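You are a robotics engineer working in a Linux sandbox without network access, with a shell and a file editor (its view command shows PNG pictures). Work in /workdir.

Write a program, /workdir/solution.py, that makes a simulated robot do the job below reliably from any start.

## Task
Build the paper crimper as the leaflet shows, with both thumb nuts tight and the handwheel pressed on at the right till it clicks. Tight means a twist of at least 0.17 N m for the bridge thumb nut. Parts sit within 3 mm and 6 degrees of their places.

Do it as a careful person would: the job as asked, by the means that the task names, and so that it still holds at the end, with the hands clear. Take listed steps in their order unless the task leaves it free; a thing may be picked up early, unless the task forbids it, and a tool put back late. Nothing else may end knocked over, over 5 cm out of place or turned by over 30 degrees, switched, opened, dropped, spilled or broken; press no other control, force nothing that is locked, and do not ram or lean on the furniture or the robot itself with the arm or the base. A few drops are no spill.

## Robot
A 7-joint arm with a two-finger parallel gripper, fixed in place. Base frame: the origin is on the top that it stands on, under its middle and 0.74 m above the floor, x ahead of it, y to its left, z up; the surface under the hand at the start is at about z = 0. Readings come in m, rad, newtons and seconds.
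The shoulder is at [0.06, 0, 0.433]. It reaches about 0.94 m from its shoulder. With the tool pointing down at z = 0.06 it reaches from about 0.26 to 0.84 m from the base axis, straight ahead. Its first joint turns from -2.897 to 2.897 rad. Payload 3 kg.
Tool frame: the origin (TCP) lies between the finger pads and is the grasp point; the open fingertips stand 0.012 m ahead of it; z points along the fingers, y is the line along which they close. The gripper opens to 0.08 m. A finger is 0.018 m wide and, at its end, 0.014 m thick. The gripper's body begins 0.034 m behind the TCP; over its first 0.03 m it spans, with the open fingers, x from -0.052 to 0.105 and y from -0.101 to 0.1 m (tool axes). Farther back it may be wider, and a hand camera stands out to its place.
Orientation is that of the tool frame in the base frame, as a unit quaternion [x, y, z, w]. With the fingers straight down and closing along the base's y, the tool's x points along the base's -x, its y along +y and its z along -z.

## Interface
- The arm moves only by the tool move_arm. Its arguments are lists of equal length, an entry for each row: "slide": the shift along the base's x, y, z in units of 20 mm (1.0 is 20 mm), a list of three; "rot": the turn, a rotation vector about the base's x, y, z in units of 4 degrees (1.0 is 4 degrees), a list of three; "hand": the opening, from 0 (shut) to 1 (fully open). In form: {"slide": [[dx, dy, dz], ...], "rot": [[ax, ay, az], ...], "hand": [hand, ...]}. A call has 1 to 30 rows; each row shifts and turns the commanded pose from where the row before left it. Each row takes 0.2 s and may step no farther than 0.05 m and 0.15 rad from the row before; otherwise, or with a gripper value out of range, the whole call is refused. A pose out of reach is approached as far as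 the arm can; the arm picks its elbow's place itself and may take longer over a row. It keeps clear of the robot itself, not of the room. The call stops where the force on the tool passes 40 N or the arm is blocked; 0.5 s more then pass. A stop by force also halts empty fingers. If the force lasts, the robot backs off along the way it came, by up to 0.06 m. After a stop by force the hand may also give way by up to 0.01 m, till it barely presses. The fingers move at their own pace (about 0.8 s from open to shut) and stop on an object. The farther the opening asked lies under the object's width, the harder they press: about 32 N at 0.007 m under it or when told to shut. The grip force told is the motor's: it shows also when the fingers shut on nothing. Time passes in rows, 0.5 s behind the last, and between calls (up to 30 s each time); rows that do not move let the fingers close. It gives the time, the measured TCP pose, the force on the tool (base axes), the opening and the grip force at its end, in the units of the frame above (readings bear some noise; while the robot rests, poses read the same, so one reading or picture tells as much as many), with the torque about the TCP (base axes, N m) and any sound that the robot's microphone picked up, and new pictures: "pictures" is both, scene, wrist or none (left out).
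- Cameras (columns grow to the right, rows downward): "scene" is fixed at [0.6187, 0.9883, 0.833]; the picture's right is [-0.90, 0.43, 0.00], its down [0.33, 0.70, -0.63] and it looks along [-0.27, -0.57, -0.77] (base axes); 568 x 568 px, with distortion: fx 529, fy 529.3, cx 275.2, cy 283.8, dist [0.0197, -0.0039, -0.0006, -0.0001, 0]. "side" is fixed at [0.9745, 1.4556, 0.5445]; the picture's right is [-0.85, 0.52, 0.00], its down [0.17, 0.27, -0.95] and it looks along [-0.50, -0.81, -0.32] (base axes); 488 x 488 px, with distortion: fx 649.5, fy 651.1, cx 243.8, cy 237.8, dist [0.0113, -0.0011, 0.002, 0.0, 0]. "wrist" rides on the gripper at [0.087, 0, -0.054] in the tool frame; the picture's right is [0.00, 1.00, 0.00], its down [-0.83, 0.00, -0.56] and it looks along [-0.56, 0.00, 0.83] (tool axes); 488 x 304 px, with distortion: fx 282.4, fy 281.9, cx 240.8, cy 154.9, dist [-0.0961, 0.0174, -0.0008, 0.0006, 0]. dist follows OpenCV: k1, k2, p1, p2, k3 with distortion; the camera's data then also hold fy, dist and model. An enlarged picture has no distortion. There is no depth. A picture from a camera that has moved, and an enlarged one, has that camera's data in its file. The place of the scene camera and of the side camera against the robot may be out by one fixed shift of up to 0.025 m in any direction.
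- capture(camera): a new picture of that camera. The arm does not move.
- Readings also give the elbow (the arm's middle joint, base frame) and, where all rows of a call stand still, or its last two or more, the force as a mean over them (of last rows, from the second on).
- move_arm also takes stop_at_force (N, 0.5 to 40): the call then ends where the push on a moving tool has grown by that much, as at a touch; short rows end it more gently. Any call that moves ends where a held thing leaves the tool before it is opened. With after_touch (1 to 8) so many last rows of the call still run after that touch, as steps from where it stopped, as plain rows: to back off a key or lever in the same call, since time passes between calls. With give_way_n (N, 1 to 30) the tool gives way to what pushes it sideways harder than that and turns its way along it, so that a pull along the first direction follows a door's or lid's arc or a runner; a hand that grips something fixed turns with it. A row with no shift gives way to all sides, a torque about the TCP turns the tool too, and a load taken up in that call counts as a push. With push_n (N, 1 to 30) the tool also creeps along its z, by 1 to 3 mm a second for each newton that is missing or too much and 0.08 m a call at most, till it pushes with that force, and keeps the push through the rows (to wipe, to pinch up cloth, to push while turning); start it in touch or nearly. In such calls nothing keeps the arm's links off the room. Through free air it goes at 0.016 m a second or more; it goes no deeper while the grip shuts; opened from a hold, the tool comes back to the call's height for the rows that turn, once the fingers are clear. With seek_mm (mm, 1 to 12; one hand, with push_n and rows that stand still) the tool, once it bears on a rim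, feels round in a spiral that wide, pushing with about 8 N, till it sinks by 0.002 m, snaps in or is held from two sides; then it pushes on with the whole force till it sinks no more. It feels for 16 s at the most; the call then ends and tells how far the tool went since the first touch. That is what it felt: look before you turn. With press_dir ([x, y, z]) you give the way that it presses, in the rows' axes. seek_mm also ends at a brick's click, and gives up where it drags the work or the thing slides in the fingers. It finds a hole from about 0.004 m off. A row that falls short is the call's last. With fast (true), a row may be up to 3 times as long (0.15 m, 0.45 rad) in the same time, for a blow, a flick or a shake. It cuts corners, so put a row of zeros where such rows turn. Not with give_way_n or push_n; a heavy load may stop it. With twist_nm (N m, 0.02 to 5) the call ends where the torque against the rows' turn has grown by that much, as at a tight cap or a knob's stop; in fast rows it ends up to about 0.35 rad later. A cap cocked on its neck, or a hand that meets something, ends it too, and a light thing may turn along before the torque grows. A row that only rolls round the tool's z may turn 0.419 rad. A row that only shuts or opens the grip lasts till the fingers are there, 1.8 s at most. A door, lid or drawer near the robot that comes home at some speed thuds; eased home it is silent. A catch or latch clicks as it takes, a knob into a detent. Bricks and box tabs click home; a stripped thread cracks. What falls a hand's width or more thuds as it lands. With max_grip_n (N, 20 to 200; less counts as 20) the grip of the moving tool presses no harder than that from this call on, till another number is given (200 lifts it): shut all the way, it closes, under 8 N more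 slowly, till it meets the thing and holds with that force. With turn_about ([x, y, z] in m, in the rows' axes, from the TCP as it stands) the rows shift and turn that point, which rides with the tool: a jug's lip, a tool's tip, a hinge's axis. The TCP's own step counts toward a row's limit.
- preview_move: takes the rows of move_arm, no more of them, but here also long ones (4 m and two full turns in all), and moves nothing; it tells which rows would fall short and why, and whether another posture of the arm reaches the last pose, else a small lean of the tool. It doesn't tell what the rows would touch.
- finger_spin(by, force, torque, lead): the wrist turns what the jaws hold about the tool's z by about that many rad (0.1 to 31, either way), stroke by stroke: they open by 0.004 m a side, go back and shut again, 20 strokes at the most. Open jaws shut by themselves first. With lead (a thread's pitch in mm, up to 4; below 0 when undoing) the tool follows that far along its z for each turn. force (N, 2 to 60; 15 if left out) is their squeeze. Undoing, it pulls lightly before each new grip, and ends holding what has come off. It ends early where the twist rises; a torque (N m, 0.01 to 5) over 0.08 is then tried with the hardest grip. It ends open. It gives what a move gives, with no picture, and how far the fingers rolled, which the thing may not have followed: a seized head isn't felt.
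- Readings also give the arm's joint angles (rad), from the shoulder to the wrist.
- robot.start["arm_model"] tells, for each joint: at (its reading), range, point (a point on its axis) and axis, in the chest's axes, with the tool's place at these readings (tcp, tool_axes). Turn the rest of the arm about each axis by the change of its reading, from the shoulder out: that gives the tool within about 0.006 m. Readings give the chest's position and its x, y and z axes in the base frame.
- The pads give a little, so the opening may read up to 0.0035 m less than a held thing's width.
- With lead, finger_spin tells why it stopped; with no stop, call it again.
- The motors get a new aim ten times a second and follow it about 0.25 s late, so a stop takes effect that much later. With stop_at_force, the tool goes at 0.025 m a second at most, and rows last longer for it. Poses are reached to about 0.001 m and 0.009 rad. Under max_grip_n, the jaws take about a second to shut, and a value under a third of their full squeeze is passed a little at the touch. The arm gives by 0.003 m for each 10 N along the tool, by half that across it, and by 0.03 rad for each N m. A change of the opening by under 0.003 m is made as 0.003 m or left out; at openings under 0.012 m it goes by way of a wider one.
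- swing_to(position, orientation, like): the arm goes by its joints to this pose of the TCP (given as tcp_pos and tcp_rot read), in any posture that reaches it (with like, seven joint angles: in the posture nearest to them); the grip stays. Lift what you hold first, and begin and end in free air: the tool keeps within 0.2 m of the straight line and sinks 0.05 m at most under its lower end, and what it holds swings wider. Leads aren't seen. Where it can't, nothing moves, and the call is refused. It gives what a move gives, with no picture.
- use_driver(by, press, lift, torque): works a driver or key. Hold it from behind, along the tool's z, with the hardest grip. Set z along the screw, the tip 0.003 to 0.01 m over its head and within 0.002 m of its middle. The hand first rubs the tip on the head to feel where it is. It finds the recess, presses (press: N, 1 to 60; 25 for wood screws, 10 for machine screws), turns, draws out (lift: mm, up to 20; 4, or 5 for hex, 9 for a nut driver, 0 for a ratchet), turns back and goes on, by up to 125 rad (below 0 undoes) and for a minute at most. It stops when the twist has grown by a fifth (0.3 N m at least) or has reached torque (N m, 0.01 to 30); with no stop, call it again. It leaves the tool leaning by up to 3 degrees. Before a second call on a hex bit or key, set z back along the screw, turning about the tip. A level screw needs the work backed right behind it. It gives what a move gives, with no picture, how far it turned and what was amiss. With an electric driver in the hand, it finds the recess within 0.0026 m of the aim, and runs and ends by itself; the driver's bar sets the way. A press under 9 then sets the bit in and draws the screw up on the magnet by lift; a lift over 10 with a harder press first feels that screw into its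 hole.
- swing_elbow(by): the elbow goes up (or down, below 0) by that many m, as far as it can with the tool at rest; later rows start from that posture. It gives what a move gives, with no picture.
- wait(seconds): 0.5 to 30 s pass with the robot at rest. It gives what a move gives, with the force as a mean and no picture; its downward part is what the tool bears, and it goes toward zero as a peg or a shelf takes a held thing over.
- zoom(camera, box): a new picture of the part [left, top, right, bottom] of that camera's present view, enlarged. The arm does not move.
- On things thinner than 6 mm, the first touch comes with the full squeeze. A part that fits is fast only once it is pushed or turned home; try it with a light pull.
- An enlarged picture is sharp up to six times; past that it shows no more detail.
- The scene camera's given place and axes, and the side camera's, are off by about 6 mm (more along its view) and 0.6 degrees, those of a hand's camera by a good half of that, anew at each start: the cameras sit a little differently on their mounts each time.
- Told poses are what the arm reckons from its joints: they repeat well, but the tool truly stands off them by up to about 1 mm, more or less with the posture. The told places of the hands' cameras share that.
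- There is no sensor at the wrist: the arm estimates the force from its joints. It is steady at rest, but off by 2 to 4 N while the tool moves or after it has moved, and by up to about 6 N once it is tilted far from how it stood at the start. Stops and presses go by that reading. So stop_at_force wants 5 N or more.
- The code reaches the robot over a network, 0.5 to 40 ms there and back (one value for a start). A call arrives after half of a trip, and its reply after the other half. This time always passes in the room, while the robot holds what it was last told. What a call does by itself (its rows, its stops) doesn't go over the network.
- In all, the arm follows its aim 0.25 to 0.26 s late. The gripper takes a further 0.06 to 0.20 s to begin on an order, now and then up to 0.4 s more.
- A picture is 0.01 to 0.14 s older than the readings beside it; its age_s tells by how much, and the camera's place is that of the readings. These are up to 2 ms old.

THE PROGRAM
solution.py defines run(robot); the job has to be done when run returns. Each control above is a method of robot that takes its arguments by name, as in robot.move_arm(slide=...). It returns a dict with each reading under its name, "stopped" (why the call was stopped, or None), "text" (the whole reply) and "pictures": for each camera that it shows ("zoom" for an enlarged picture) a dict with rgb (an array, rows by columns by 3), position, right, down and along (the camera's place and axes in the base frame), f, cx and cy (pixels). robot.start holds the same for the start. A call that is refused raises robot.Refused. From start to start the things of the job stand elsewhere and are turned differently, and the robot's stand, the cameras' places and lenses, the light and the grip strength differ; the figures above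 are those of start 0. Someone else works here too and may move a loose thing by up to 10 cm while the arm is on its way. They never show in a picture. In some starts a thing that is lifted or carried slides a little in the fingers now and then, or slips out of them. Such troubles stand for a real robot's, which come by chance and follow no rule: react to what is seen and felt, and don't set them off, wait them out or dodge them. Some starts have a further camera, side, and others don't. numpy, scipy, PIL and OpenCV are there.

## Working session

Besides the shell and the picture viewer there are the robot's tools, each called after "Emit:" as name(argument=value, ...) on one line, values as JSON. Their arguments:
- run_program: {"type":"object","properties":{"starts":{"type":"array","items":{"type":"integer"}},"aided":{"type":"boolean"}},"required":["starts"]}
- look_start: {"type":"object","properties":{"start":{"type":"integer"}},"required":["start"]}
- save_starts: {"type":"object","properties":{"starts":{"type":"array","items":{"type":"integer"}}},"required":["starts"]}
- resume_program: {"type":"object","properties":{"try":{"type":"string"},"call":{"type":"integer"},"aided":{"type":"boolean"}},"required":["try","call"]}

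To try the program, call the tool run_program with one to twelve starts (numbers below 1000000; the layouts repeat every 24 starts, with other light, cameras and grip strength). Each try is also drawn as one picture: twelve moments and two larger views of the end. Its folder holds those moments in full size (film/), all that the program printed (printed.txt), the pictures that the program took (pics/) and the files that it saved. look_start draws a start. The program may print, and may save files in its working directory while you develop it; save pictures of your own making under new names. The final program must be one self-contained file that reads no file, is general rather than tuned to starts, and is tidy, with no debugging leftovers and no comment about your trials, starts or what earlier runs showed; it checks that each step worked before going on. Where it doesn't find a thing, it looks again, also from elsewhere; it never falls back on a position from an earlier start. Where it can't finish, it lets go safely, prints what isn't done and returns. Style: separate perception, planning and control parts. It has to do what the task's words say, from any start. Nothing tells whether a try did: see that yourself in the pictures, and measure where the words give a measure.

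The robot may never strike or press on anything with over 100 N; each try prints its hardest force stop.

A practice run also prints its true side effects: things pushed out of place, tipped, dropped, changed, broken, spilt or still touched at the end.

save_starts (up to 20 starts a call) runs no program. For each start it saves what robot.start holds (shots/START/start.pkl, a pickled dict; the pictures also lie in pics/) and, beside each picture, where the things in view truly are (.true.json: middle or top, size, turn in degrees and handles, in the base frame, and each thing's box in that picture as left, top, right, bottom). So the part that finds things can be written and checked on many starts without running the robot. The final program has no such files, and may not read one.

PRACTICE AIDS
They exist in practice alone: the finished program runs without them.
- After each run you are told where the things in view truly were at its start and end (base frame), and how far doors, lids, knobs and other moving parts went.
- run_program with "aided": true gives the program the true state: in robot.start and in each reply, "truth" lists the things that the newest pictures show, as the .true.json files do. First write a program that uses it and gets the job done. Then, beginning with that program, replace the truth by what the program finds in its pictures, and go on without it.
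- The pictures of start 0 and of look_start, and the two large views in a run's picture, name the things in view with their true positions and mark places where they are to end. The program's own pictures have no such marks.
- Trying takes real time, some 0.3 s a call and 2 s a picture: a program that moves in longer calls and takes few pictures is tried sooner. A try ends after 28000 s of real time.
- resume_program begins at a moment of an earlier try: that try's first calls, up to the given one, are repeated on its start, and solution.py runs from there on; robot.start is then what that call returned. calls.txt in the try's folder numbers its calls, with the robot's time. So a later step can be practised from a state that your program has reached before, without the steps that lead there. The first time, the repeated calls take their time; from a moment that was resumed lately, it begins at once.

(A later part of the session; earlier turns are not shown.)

```bash
cd /workdir && ls && wc -l src/*.py && cat build.sh && ls runs | tail -20
```

```text
__pycache__
bak
build.sh
dev
dt
pics
runs
shots
solution.py
src
start0
tmp
   175 src/a_geometry.py
   386 src/b_models.py
   284 src/c_vision.py
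   305 src/d_search.py
   207 src/e_world.py
   466 src/f_planning.py
   154 src/g_control.py
   214 src/h_scout.py
   303 src/i_job.py
  2494 total
#!/bin/bash
# build.sh [dev [extra.py]]
cd /workdir; cat src/[a-z]_*.py > solution.py
if [ "$1" = dev ]; then cat dev/tail.py >> solution.py; [ -n "$2" ] && cat "$2" >> solution.py; fi
python -m py_compile solution.py && wc -l solution.py
028_start4
028_start5
029_start9
030_start9
031_start0
031_start10
031_start11
031_start3
031_start4
031_start6
031_start7
031_start8
032_start24
032_start25
032_start26
032_start27
032_start28
032_start29
032_start30
032_start31
```

```bash
cd /workdir && cat src/a_geometry.py src/b_models.py
```

```text
"""Builds the paper crimper as its leaflet shows.

The program has six parts: geometry, models of the things, perception (model edges fitted to
pictures), planning (reach, clearance, grips and routes), control of the arm, and the job itself.
Poses are 4 x 4 matrices in metres; the models are written in millimetres.
"""
import itertools
from contextlib import contextmanager, suppress
from dataclasses import dataclass, field, replace
from functools import cache, cached_property

import cv2
import numpy as np
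from scipy.linalg import block_diag
from scipy.spatial import ConvexHull
from scipy.spatial.transform import Rotation


class Setback(Exception):
    """Something went wrong that another attempt may mend."""


# ================================================================================================
# Geometry
# ================================================================================================

MM = 1e-3
AXIS_X, AXIS_Y, UP = np.eye(3)
SIDES = (1, -1)


def unit(vectors):
    return vectors / np.maximum(np.linalg.norm(vectors, axis=-1, keepdims=True), 1e-12)


def pose(place=(0, 0, 0), turn=(0, 0, 0)):
    """The pose with this origin and this rotation vector."""
    matrix = np.eye(4)
    matrix[:3, :3] = cv2.Rodrigues(np.array(turn, float))[0]
    matrix[:3, 3] = place
    return matrix


def at_mm(x=0, y=0, z=0):
    return pose(np.array([x, y, z]) * MM)


def turned(axis, degrees):
    return pose(turn=np.asarray(axis) * np.radians(degrees))


def from_axes(place, x, y, z):
    matrix = pose(place)
    left, _, right = np.linalg.svd(np.column_stack([x, y, z]))
    matrix[:3, :3] = left @ right
    return matrix


def inverse(matrix):
    return np.linalg.inv(matrix)


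def carry(matrix, points):
    return points @ matrix[:3, :3].T + matrix[:3, 3]


def shifted(matrix, shift):
    return pose(shift) @ matrix


def difference(start, end):
    """Shift and rotation vector, in the outer axes, from one pose (or many) to another."""
    rotation = end[..., :3, :3] @ np.swapaxes(start[..., :3, :3], -1, -2)
    shift = end[..., :3, 3] - start[..., :3, 3]
    return np.concatenate([shift, Rotation.from_matrix(rotation).as_rotvec()], axis=-1)


def nudged(matrix, change):
    """The pose after a shift and a turn about its own origin, as difference gives them."""
    result = pose(turn=change[3:]) @ matrix
    result[:3, 3] = matrix[:3, 3] + change[:3]
    return result


def apart(first, second):
    """Distance in m and angle in degrees between two poses."""
    change = difference(first, second)
    return np.linalg.norm(change[:3]), np.degrees(np.linalg.norm(change[3:]))


def between(start, end, step, turn_step=0.12):
    """Poses along the straight way, without its start, no farther apart than the steps."""
    change = difference(start, end)
    count = max(np.linalg.norm(change[:3]) / step, np.linalg.norm(change[3:]) / turn_step, 1)
    count = int(np.ceil(count - 1e-6))
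    return [nudged(start, change * k / count) for k in range(1, count + 1)]


def heading(vector):
    return np.degrees(np.arctan2(vector[1], vector[0]))


def grid(*ranges):
    return np.stack(np.meshgrid(*ranges, indexing="ij"), axis=-1).reshape(-1, len(ranges))


def spread(half, step):
    """Values from -half to half, a step apart, with zero among them."""
    count = int(half / step + 1e-6)
    return np.arange(-count, count + 1) * step


def ramp(values, low, high):
    return np.clip((values - low) / (high - low), 0, 1)


@dataclass
class Boxes:
    """Oriented boxes: what clearances are reckoned with."""
    poses: np.ndarray
    halves: np.ndarray

    @staticmethod
    def of(*spans):
        """Boxes from (x0, x1, y0, y1, z0, z1) in mm."""
        spans = np.array(spans, float).reshape(-1, 3, 2) * MM
        return Boxes(np.array([pose(span.mean(1)) for span in spans]), np.ptp(spans, axis=2) / 2)

    def __add__(self, other):
        return Boxes(np.concatenate([self.poses, other.poses]),
                     np.concatenate([self.halves, other.halves]))

    def placed(self, matrix):
        return Boxes(matrix @ self.poses, self.halves)

    def grown(self, margin):
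        return Boxes(self.poses, self.halves + margin)

    def lowest(self, carriers):
        """The height of the lowest corner, for each pose of what carries the boxes."""
        rows = (carriers[:, None] @ self.poses)[..., 2, :]
        return (rows[..., 3] - (np.abs(rows[..., :3]) * self.halves).sum(-1)).min(1)

    def distances(self, points):
        """How far each point is from each box."""
        axes = self.poses[:, :3, :3]
        local = np.tensordot(points, axes, (-1, 1)) - np.einsum("oi,oij->oj", self.poses[:, :3, 3], axes)
        return np.linalg.norm(np.maximum(np.abs(local) - self.halves, 0), axis=-1)

    def gap(self, carriers, others, enough):
        """The clearance from other boxes, up to enough, for each pose of what carries these."""
        poses = carriers[:, None] @ self.poses
        rough = others.distances(poses[..., :3, 3]) - np.linalg.norm(self.halves, axis=1)[:, None]
        carrier, mine, theirs = np.nonzero(rough < enough)
        relative = inverse(others.poses)[theirs] @ poses[carrier, mine]
        gaps = np.full(len(carriers), enough)
        np.minimum.at(gaps, carrier, separation(relative, others.halves[theirs], self.halves[mine]))
        return gaps


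def separation(relative, first, second):
    """The widest gap between pairs of boxes along their fifteen separating axes."""
    rotation, offset = relative[:, :3, :3], relative[:, :3, 3]
    size = np.abs(rotation)
    faces = np.abs(offset) - first - np.einsum("nij,nj->ni", size, second)
    backs = (np.abs(np.einsum("ni,nij->nj", offset, rotation)) - second
             - np.einsum("ni,nij->nj", first, size))
    a, b = [1, 2, 0], [2, 0, 1]
    edges = (np.abs(offset[:, b, None] * rotation[:, a] - offset[:, a, None] * rotation[:, b])
             - first[:, a, None] * size[:, b] - first[:, b, None] * size[:, a]
             - second[:, None, a] * size[:, :, b] - second[:, None, b] * size[:, :, a])
    edges = np.where(size < 0.999, edges / np.sqrt(np.maximum(1 - size ** 2, 1e-6)), -1)
    return np.column_stack([faces, backs, edges.reshape(-1, 9)]).max(1, initial=-1)


# ================================================================================================
# Models: the things as unions of convex solids, each given by its corners in mm
# ================================================================================================

def stack(*levels):
    """A solid through level rectangles (z, x0, x1, y0, y1)."""
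    return np.array([(x, y, z) for z, x0, x1, y0, y1 in levels
                     for x in (x0, x1) for y in (y0, y1)], float)


def cuboid(x0, x1, y0, y1, z0, z1):
    return stack((z0, x0, x1, y0, y1), (z1, x0, x1, y0, y1))


def prism_x(x0, x1, outline):
    return np.array([(x, y, z) for x in (x0, x1) for y, z in outline], float)


def prism_y(y0, y1, outline):
    return np.array([(x, y, z) for y in (y0, y1) for x, z in outline], float)


def lathe(profile, at=(0, 0, 0), along_x=False, count=24):
    """A solid of revolution through (height, radius) pairs."""
    angles = np.arange(count) * 2 * np.pi / count
    circle = np.column_stack([np.cos(angles), np.sin(angles)]) * 2 / (1 + np.cos(np.pi / count))
    corners = np.concatenate([np.column_stack([radius * circle, np.full(count, height)])
                              for height, radius in profile])
    return np.roll(corners, int(along_x), axis=1) + at


def rounded(half_x, half_y, radius, z):
    """A level rectangle with round corners."""
    angles = np.radians(np.arange(0, 91, 22.5))
    corner = np.column_stack([half_x - radius * (1 - np.cos(angles)),
                              half_y - radius * (1 - np.sin(angles)), np.full(len(angles), z)])
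    return np.concatenate([corner * (sx, sy, 1) for sx in SIDES for sy in SIDES])


def cushion(half_x, half_y, z0, z1, radius):
    """A slab with all its edges rounded."""
    angles = np.radians(np.arange(0, 91, 22.5))
    insets = zip(radius * (1 - np.cos(angles)), radius * (1 - np.sin(angles)))
    return np.concatenate([rounded(half_x - inset, half_y - inset, radius - inset + 0.01, z)
                           for inset, drop in insets for z in (z0 + drop, z1 - drop)])


class Body:
    """A union of convex solids that can hide points from a camera."""

    def __init__(self, solids):
        self.hulls = [ConvexHull(solid * MM) for solid in solids]
        self.corners = np.concatenate([hull.points for hull in self.hulls])
        self.faces = [hull.equations[np.unique(hull.equations.round(5) + 0.0, axis=0,
                                               return_index=True)[1]] for hull in self.hulls]
        self.planes = np.concatenate(self.faces)
        self.firsts = np.cumsum([0] + [len(faces) for faces in self.faces[:-1]])
        self.middle = (self.corners.min(0) + self.corners.max(0)) / 2
        self.radius = np.linalg.norm(self.corners - self.middle, axis=1).max()

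    def hides(self, points, eye):
        heights = points @ self.planes[:, :3].T + self.planes[:, 3] + 2e-5
        slopes = unit(eye - points) @ self.planes[:, :3].T
        slopes[np.abs(slopes) < 1e-9] = 1e-9
        crossings = -heights / slopes
        enters = np.maximum.reduceat(np.where(slopes < 0, crossings, -9), self.firsts, axis=1)
        leaves = np.minimum.reduceat(np.where(slopes > 0, crossings, 9), self.firsts, axis=1)
        reach = np.linalg.norm(eye - points, axis=1, keepdims=True)
        return ((leaves > enters) & (leaves > 2e-4) & (enters < reach)).any(1)

    def within(self, points):
        """For each point and each solid, whether the point lies inside."""
        return np.stack([(points @ faces[:, :3].T + faces[:, 3]).max(1) < 0
                         for faces in self.faces], axis=1)


class Shape(Body):
    """A body with sample points on its edges and on marks (outlines drawn on its faces)."""

    def __init__(self, solids, marks=(), spacing=1.0):
        super().__init__(solids)
        edges = np.array([*self._creases(), *self._outlines(marks)])
        starts, spans = edges[:, :3], edges[:, 3:6] - edges[:, :3]
        lengths = np.linalg.norm(spans, axis=1) / (spacing * MM)
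        sums = np.concatenate([[0], np.cumsum(lengths)])
        stations = np.arange(0.5, sums[-1])
        edge = np.searchsorted(sums, stations) - 1
        points = starts[edge] + spans[edge] * ((stations - sums[edge]) / lengths[edge])[:, None]
        tangents, owners = unit(spans[edge]), edges[edge, 13].astype(int)
        normals = edges[edge, 6:12].reshape(-1, 2, 3)
        keep = (owners < 0) | self._outer(points, tangents, normals[:, 0], owners)
        self.points, self.tangents, self.normals = points[keep], tangents[keep], normals[keep]
        self.smooth, self.drawn = edges[edge, 12][keep] > 0, owners[keep] < 0
        lattice = grid(*np.linspace(self.corners.min(0), self.corners.max(0), 12).T[:, 1:-1])
        inner = lattice[self.within(lattice).any(1)]
        self.filling = inner[np.linspace(0, len(inner) - 1, 37).astype(int)]

    def _creases(self):
        for owner, hull in enumerate(self.hulls):
            normals = hull.equations[:, :3]
            for face, (corners, neighbours) in enumerate(zip(hull.simplices, hull.neighbors)):
                for opposite, other in enumerate(neighbours):
                    bend = normals[face] @ normals[other]
                    if other > face and bend < 0.99999:
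                        start, end = hull.points[np.delete(corners, opposite)]
                        smooth = bend > 0.91 and len(hull.points) > 20
                        yield *start, *end, *normals[face], *normals[other], smooth, owner

    @staticmethod
    def _outlines(marks):
        for mark in marks:
            for start, end in zip(mark * MM, np.roll(mark, 1, axis=0) * MM):
                yield *start, *end, *UP, *UP, False, -1

    def _outer(self, points, tangents, normals, owners):
        """Which samples lie on an edge of the union, rather than on a seam between solids."""
        across = np.cross(tangents, normals)
        around = np.array([self.within(points + 1e-4 * (np.cos(a) * normals + np.sin(a) * across))
                           for a in (np.arange(16) + 0.5) * np.pi / 8])
        filled = around.any(2).mean(0)
        own = around[:, np.arange(len(owners)), owners].mean(0)
        return (filled == own) | (filled < 0.45) | ((filled > 0.6) & (filled < 0.9))

    def visible(self, eye):
        """The samples that show as edges from this place."""
        facing = np.einsum("ni,nki->nk", eye - self.points, self.normals)
        showing = np.where(self.smooth, facing.prod(1) < 0, (facing > 0).any(1) | self.drawn)
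        index = np.flatnonzero(showing)
        return index[~self.hides(self.points[index], eye)]


@dataclass(eq=False)
class Kind:
    """A sort of thing: how it looks, lies and is gripped."""
    name: str
    colour: str
    shape: Shape
    boxes: Boxes
    rests: list                                   # its own directions that can point up
    twins: list = field(default_factory=list)     # turns that leave it looking the same
    spindle: np.ndarray = None                    # its axis, where it is round
    stand: float = 0.0                            # the height of its stand on the mat
    widths: dict = field(default_factory=dict)    # mm across, by the axis that the jaws close along
    waist: tuple = (0, 0, 0)                      # mm, where it is best gripped

    def depth(self, up):
        """How far it reaches below its origin with this direction of its own pointing up."""
        return -(self.shape.corners @ up).min()

    def alike(self, placing):
        return [placing] + [placing @ twin for twin in self.twins]

    def nearest(self, placing, reference):
        """Of the poses in which it looks as in this one, the one turned least from a reference."""
        twins = self.alike(placing)
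        if self.spindle is not None:
            spins = [difference(twin, reference)[3:] @ twin[:3, :3] @ self.spindle for twin in twins]
            twins = [twin @ pose(turn=self.spindle * spin) for twin, spin in zip(twins, spins)]
        return min(twins, key=lambda twin: apart(twin, reference)[1])

    def tilt(self, placing):
        """By how many degrees it is tilted from the way that it stands in the crimper."""
        if self.spindle is not None:
            rise = np.clip(placing[2, :3] @ self.spindle, -1, 1)
            return abs(np.degrees(np.arcsin(rise)) - 90 * self.spindle[2])
        return np.degrees(np.arccos(np.clip(max(twin[2, 2] for twin in self.alike(placing)), -1, 1)))

    def mismatch(self, first, second):
        """By how many m and degrees two poses of it differ, as far as that shows."""
        distance = np.linalg.norm(carry(first, self.shape.middle) - carry(second, self.shape.middle))
        turns = [first[:3, :3].T @ other[:3, :3] for other in self.alike(second)]
        cosine = max((np.trace(turn) - 1) / 2 if self.spindle is None
                     else self.spindle @ turn @ self.spindle for turn in turns)
        return distance, np.degrees(np.arccos(np.clip(cosine, -1, 1)))

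    def matches(self, first, second):
        distance, angle = self.mismatch(first, second)
        return distance < 2.5 * MM and angle < 7


ROLLER_Y = 17.5       # mm from the frame's middle to the line of the rollers
POST_X = 51.0
STUD_Y = 19.0
SOCKET_Y = -32.5
THREAD_PITCH = 1.0 * MM
FRAME_FLOOR = 16.1 * MM
MAT_TOP = 6 * MM
MAT_HALF = np.array([0.38, 0.16])
HALF_TURN = turned(UP, 180)


def fork(x0, x1, half, floor, mouth, top, flare, y=0.0):
    """The two prongs beside a slot that takes a roller's shaft."""
    outline = [(5.3, floor), (half, floor), (half, top), (flare, top), (5.3, mouth)]
    return [prism_x(x0, x1, [(y + side * d, z) for d, z in outline]) for side in SIDES]


def frame_kind():
    y, k = ROLLER_Y, SOCKET_Y
    solids = [cushion(75, 67.5, 2.4, 16.1, 3.8), cuboid(-20, 20, k - 13, k + 13, 16.1, 43.8)]
    spans = [(-75, 75, -67.5, 67.5, 0, 16.1), (-20, 20, k - 13, k + 13, 16, 59.6)]
    for s in SIDES:
        solids.append(cuboid(s * 43.1, s * 58.8, y - 25.9, y + 25.9, 16.1, 44.7))
        solids += fork(s * 43.1, s * 58.8, 25.9, 44.7, 52.6, 55.4, 7.7, y)
        spans.append((s * 43.1, s * 58.8, y - 26, y + 26, 16, 55.4))
        for t in SIDES:
            solids.append(stack(*[(z, s * (46.5 + dx), s * (55.4 - dx), y + t * inner, y + t * 25.9)
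                                  for z, dx, inner in [(55.4, 0, 10.3), (97.9, 0, 10.3),
                                                       (100, 1.05, 12.2)]]))
            spans.append((s * 46.5, s * 55.5, y + t * 10.3, y + t * 26, 55, 100))
        solids.append(lathe([(100, 3), (114.4, 3), (116, 2)], (s * POST_X, y + s * STUD_Y, 0)))
        spans.append((s * 48, s * 54, y + s * 16, y + s * 22, 100, 116))
        solids.append(prism_y(k - 13, k + 13, [(s * x, z) for x, z in [
            (12.5, 43.8), (20, 43.8), (20, 59.6), (13.6, 59.6), (12.5, 58.2)]]))
        solids.append(prism_x(-12.5, 12.5, [(k + s * d, z) for d, z in [
            (5.45, 43.8), (13, 43.8), (13, 59.6), (6.55, 59.6), (5.45, 58.2)]]))
    return Kind("frame", "red", Shape(solids, spacing=2.5), Boxes.of(*spans), [UP])


def roller_kind(name, colour, right_end, twins):
    """A fluted roller along x with the given profiles of shaft at its right end."""
    profiles = [[(-41.8, 13.7), (41.8, 13.7)], [(-62, 4.4), (-61.4, 4.95), (-41.8, 4.95)], *right_end]
    shape = Shape([lathe(profile, along_x=True) for profile in profiles], spacing=1.2)
    boxes = Boxes.of((-42, 42, -14, 14, -14, 14), (-62, right_end[-1][-1][0], -5, 5, -5, 5))
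    return Kind(name, colour, shape, boxes, [UP], twins, AXIS_X, 4 * MM, {1: 28})


def bearing_kind():
    solids = []
    for x0, x1, half in [(-4.95, 4.95, 9.95), (4.95, 8, 14), (-8, -4.95, 14)]:
        solids += [cuboid(x0, x1, -half, half, 0, 17.4), *fork(x0, x1, half, 17.4, 25.9, 28, 7.2)]
    return Kind("white bearing block", "bright", Shape(solids, spacing=0.8),
                Boxes.of((-8, 8, -14, 14, 0, 28)), [UP, AXIS_X, AXIS_Y, -UP], [HALF_TURN],
                widths={0: 16, 1: 28}, waist=(0, 0, 14))


def pressure_kind():
    solids = [cuboid(-5, 5, -9.9, 9.9, 0, 16)] + [cuboid(5 * s, 8 * s, -14, 14, 0, 16) for s in SIDES]
    flips = [at_mm(z=16) @ turned(axis, 180) for axis in (AXIS_X, AXIS_Y)]
    return Kind("black pressure block", "black", Shape(solids, spacing=0.7),
                Boxes.of((-8, 8, -14, 14, 0, 16)), [UP, AXIS_X, AXIS_Y], [HALF_TURN, *flips],
                widths={0: 16, 1: 28}, waist=(0, 0, 8))


def bridge_kind():
    plate = np.concatenate([rounded(66, 27, 6.8, z) for z in (0, 7)])
    holes = [lathe([(z, 3)], (s * POST_X, s * STUD_Y, 0)) for s in SIDES for z in (0, 7)]
    return Kind("silver bridge", "bright", Shape([plate], holes, spacing=1.2),
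                Boxes.of((-66, 66, -27, 27, 0, 7)), [UP, -UP], [HALF_TURN], stand=7.5 * MM,
                widths={1: 54}, waist=(0, 0, 3.5))


def nut_kind():
    solids = [lathe([(2.4, 11.95), (12, 11.55)]), lathe([(0, 7), (2.4, 7)])]
    shape = Shape(solids, [lathe([(z, 3.2)]) for z in (0, 12)], spacing=0.7)
    return Kind("thumb nut", "gold", shape, Boxes.of((-12, 12, -12, 12, 0, 12)), [UP, AXIS_X, -UP],
                [], UP, widths={1: 24.5}, waist=(0, 0, 7))


def feed_kind():
    solids = [cuboid(-28, 28, -30, 30, 15.5, 19.3), cuboid(-12, 12, -5, 5, 0, 15.5)]
    solids += [cuboid(25 * s, 28 * s, -30, 30, 19.3, 25) for s in SIDES]
    boxes = Boxes.of((-28, 28, -30, 30, 15.5, 25), (-12, 12, -5, 5, 0, 15.5))
    lines = [stack((19.3, x - 0.3, x + 0.3, -27.5, 27.5))[[0, 1, 3, 2]] for x in (-19.05, 0, 19.05)]
    tipped = unit(np.array([0, 15.5, 25]))
    return Kind("feed plate", "black", Shape(solids, lines, 1.2), boxes, [UP, tipped, -UP],
                [HALF_TURN], widths={0: 56, 1: 60}, waist=(0, 0, 20))


def wheel_kind():
    disc = lathe([(-4, 23), (-2, 24.7), (10, 24.7), (12, 23)], along_x=True)
    hub = lathe([(-12, 10), (-4, 10)], along_x=True)
    shape = Shape([disc, hub], [lathe([(-12, 4.2)], along_x=True)])
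    boxes = Boxes.of((-4, 12, -25, 25, -25, 25), (-12, -4, -10, 10, -10, 10))
    return Kind("handwheel", "black", shape, boxes, [UP, -AXIS_X, AXIS_X], [], AXIS_X, 3 * MM,
                {1: 50}, (4, 0, 0))


FRAME = frame_kind()
DRIVE_ROLLER = roller_kind("silver drive roller", "bright",
                           [[(41.8, 4.95), (66, 4.95)], [(66, 4), (75, 4), (78, 3)]], [])
TOP_ROLLER = roller_kind("gold top roller", "gold", [[(41.8, 4.95), (61.4, 4.95), (62, 4.4)]],
                         [HALF_TURN])
BEARING = bearing_kind()
PRESSURE = pressure_kind()
BRIDGE = bridge_kind()
NUT = nut_kind()
FEED_PLATE = feed_kind()
WHEEL = wheel_kind()
PART_KINDS = [BRIDGE, DRIVE_ROLLER, TOP_ROLLER, FEED_PLATE, WHEEL, NUT, BEARING, PRESSURE]

# The mat, with the leaflet on its +y side, the rails on it, and the tub and two walls around it.
MAT_SPAN = (-380, 380, -160, 160, 0, 6)
MAT = Kind("mat", "blue", Shape([cuboid(*MAT_SPAN)], spacing=8), Boxes.of(MAT_SPAN), [UP])
RAIL_SPANS = [(150, 188, y - 2.5, y + 2.5, 6, 22) for y in (-88, -66)]
RAIL_BOXES = Boxes.of(*RAIL_SPANS)
RAIL_BODY = Body([cuboid(*span) for span in RAIL_SPANS])
SURROUNDINGS = Boxes.of((465, 800, 80, 500, 0, 200), (-1200, -665, -1500, 1500, 0, 1500),
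                        (-1200, 1500, 560, 1200, 0, 1500))
LEAFLET_STRIP = Boxes.of((-320, 320, 210, 560, 0, 270))     # kept clear of while it isn't found

# The leaflet leans back from its lower edge. It is found by the red patches of its drawings.
LEAFLET_FACE = at_mm(0, -95, 2) @ turned(AXIS_X, 60)
LEAFLET_PATCHES = MM * np.array([
    (-150, 207), (-46, 203), (55, 201), (156, 201), (-148, 112), (-47, 111), (54, 111),
    (150, 104), (-186, 22), (-19, 30), (96, 25), (148, 25)])
LEAFLET_BOXES = (Boxes.of((-210, 210, 0, 305, -60, 0)).placed(LEAFLET_FACE)
                 + Boxes.of((-210, 210, 55, 97, 0, 265)))
LEAFLET_BODY = Body([prism_x(-210, 210, [(-96, 0), (58, 265), (97, 0)])])

# The robot's own plinth, column and post, in the base frame.
PLINTH_SPANS = [(-150, 150, -125, 215, 68, 102), (-100, 125, -75, 75, 0, 330),
                (-210, -100, 120, 220, 100, 1200)]
PLINTH_BOXES = Boxes.of(*PLINTH_SPANS)
PLINTH_BODY = Body([cuboid(*span) for span in PLINTH_SPANS])

# The hand, in the tool frame. A finger is given as it stands with the jaws shut.
FULL_OPENING = 0.08
PLAY = 10 * MM        # how much wider than a thing the jaws open
POINTING_DOWN = turned(AXIS_Y, 180)
FINGERTIP = 12 * MM
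PAD_HALF = 9 * MM
FINGER_BODY = Body([stack((11, -9.5, 9.5, 0.1, 14.5), (-8, -10, 10, 0.1, 16),
                          (-24, -12, 12, 0.1, 27), (-36, -12, 12, 0.1, 27))])
FINGER_BOXES = Boxes.of((-9, 9, 0, 14, -8, 12), (-10, 10, 0, 21, -18, -8),
                        (-10.5, 10.5, 0, 26, -34, -18))
PALM_BOXES = (Boxes.of((-22, 22, -102, 102, -52, -34), (-27, 27, -102, 102, -78, -52),
                       (-32, 32, -102, 102, -105, -78), (-52, -20, -17, 17, -88, -48),
                       (-44, 44, -48, 96, -210, -105), (-52, 52, -52, 52, -290, -170))
              + Boxes.of((-28, 28, -6, 6, -6, 6)).placed(at_mm(56, 0, -83.5) @ turned(AXIS_Y, -25.6))
              + Boxes.of((-14, 14, -14, 14, -14, 14)).placed(at_mm(94, 0, -66) @ turned(AXIS_Y, -34)))


def finger_poses(opening):
    return [side @ pose((0, opening / 2, 0)) for side in (np.eye(4), HALF_TURN)]


def hand_boxes(opening):
    first, second = finger_poses(opening)
    return PALM_BOXES + FINGER_BOXES.placed(first) + FINGER_BOXES.placed(second)


@dataclass(eq=False)
class Step:
    """One picture of the leaflet: a part, its seat in the frame and its way there."""
    kind: Kind
    seat: np.ndarray
    way: list                 # mm from the seat, in the frame's axes: where the part halts
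    short: float = 0.3        # mm short of the seat at which the part is set in

    @property
    def outward(self):
        return unit(self.way[-1])

    def stations(self, seat):
        """The poses on the way, then the one in which the part is set in."""
        return [at_mm(*offset) @ seat for offset in (*self.way, self.outward * self.short)]


def from_above(*heights):
    return np.outer(heights, UP)


STEPS = [
    Step(DRIVE_ROLLER, at_mm(0, ROLLER_Y, 49.65), from_above(85, 23)),
    *[Step(BEARING, at_mm(s * POST_X, ROLLER_Y, 55.4), from_above(75, 49), 1.5) for s in SIDES],
    Step(TOP_ROLLER, at_mm(0, ROLLER_Y, 77.7), from_above(58, 23)),
    *[Step(PRESSURE, at_mm(s * POST_X, ROLLER_Y, 83.4), from_above(46, 21), 2.5) for s in SIDES],
    Step(BRIDGE, at_mm(0, ROLLER_Y, 100), from_above(38, 20)),
    *[Step(NUT, at_mm(s * POST_X, ROLLER_Y + s * STUD_Y, 107), from_above(32, 13), 6)
      for s in SIDES],
    Step(FEED_PLATE, at_mm(0, SOCKET_Y, 43.9), np.array([(0, -12, 62), (0, -12, 22), (0, 0, 22)])),
    Step(WHEEL, at_mm(78, ROLLER_Y, 49.65), np.array([(30, 0, 100), (30, 0, 0), (17, 0, 0)]), 0),
]


@cache
def assembly(count):
    """The frame with the parts of the first steps in it, as one kind of thing."""
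    solids, boxes = [hull.points / MM for hull in FRAME.shape.hulls], FRAME.boxes
    for step in STEPS[:count]:
        solids += [carry(step.seat, hull.points) / MM for hull in step.kind.shape.hulls]
        boxes += step.kind.boxes.placed(step.seat)
    return replace(FRAME, shape=Shape(solids, spacing=2.5), boxes=boxes)
```

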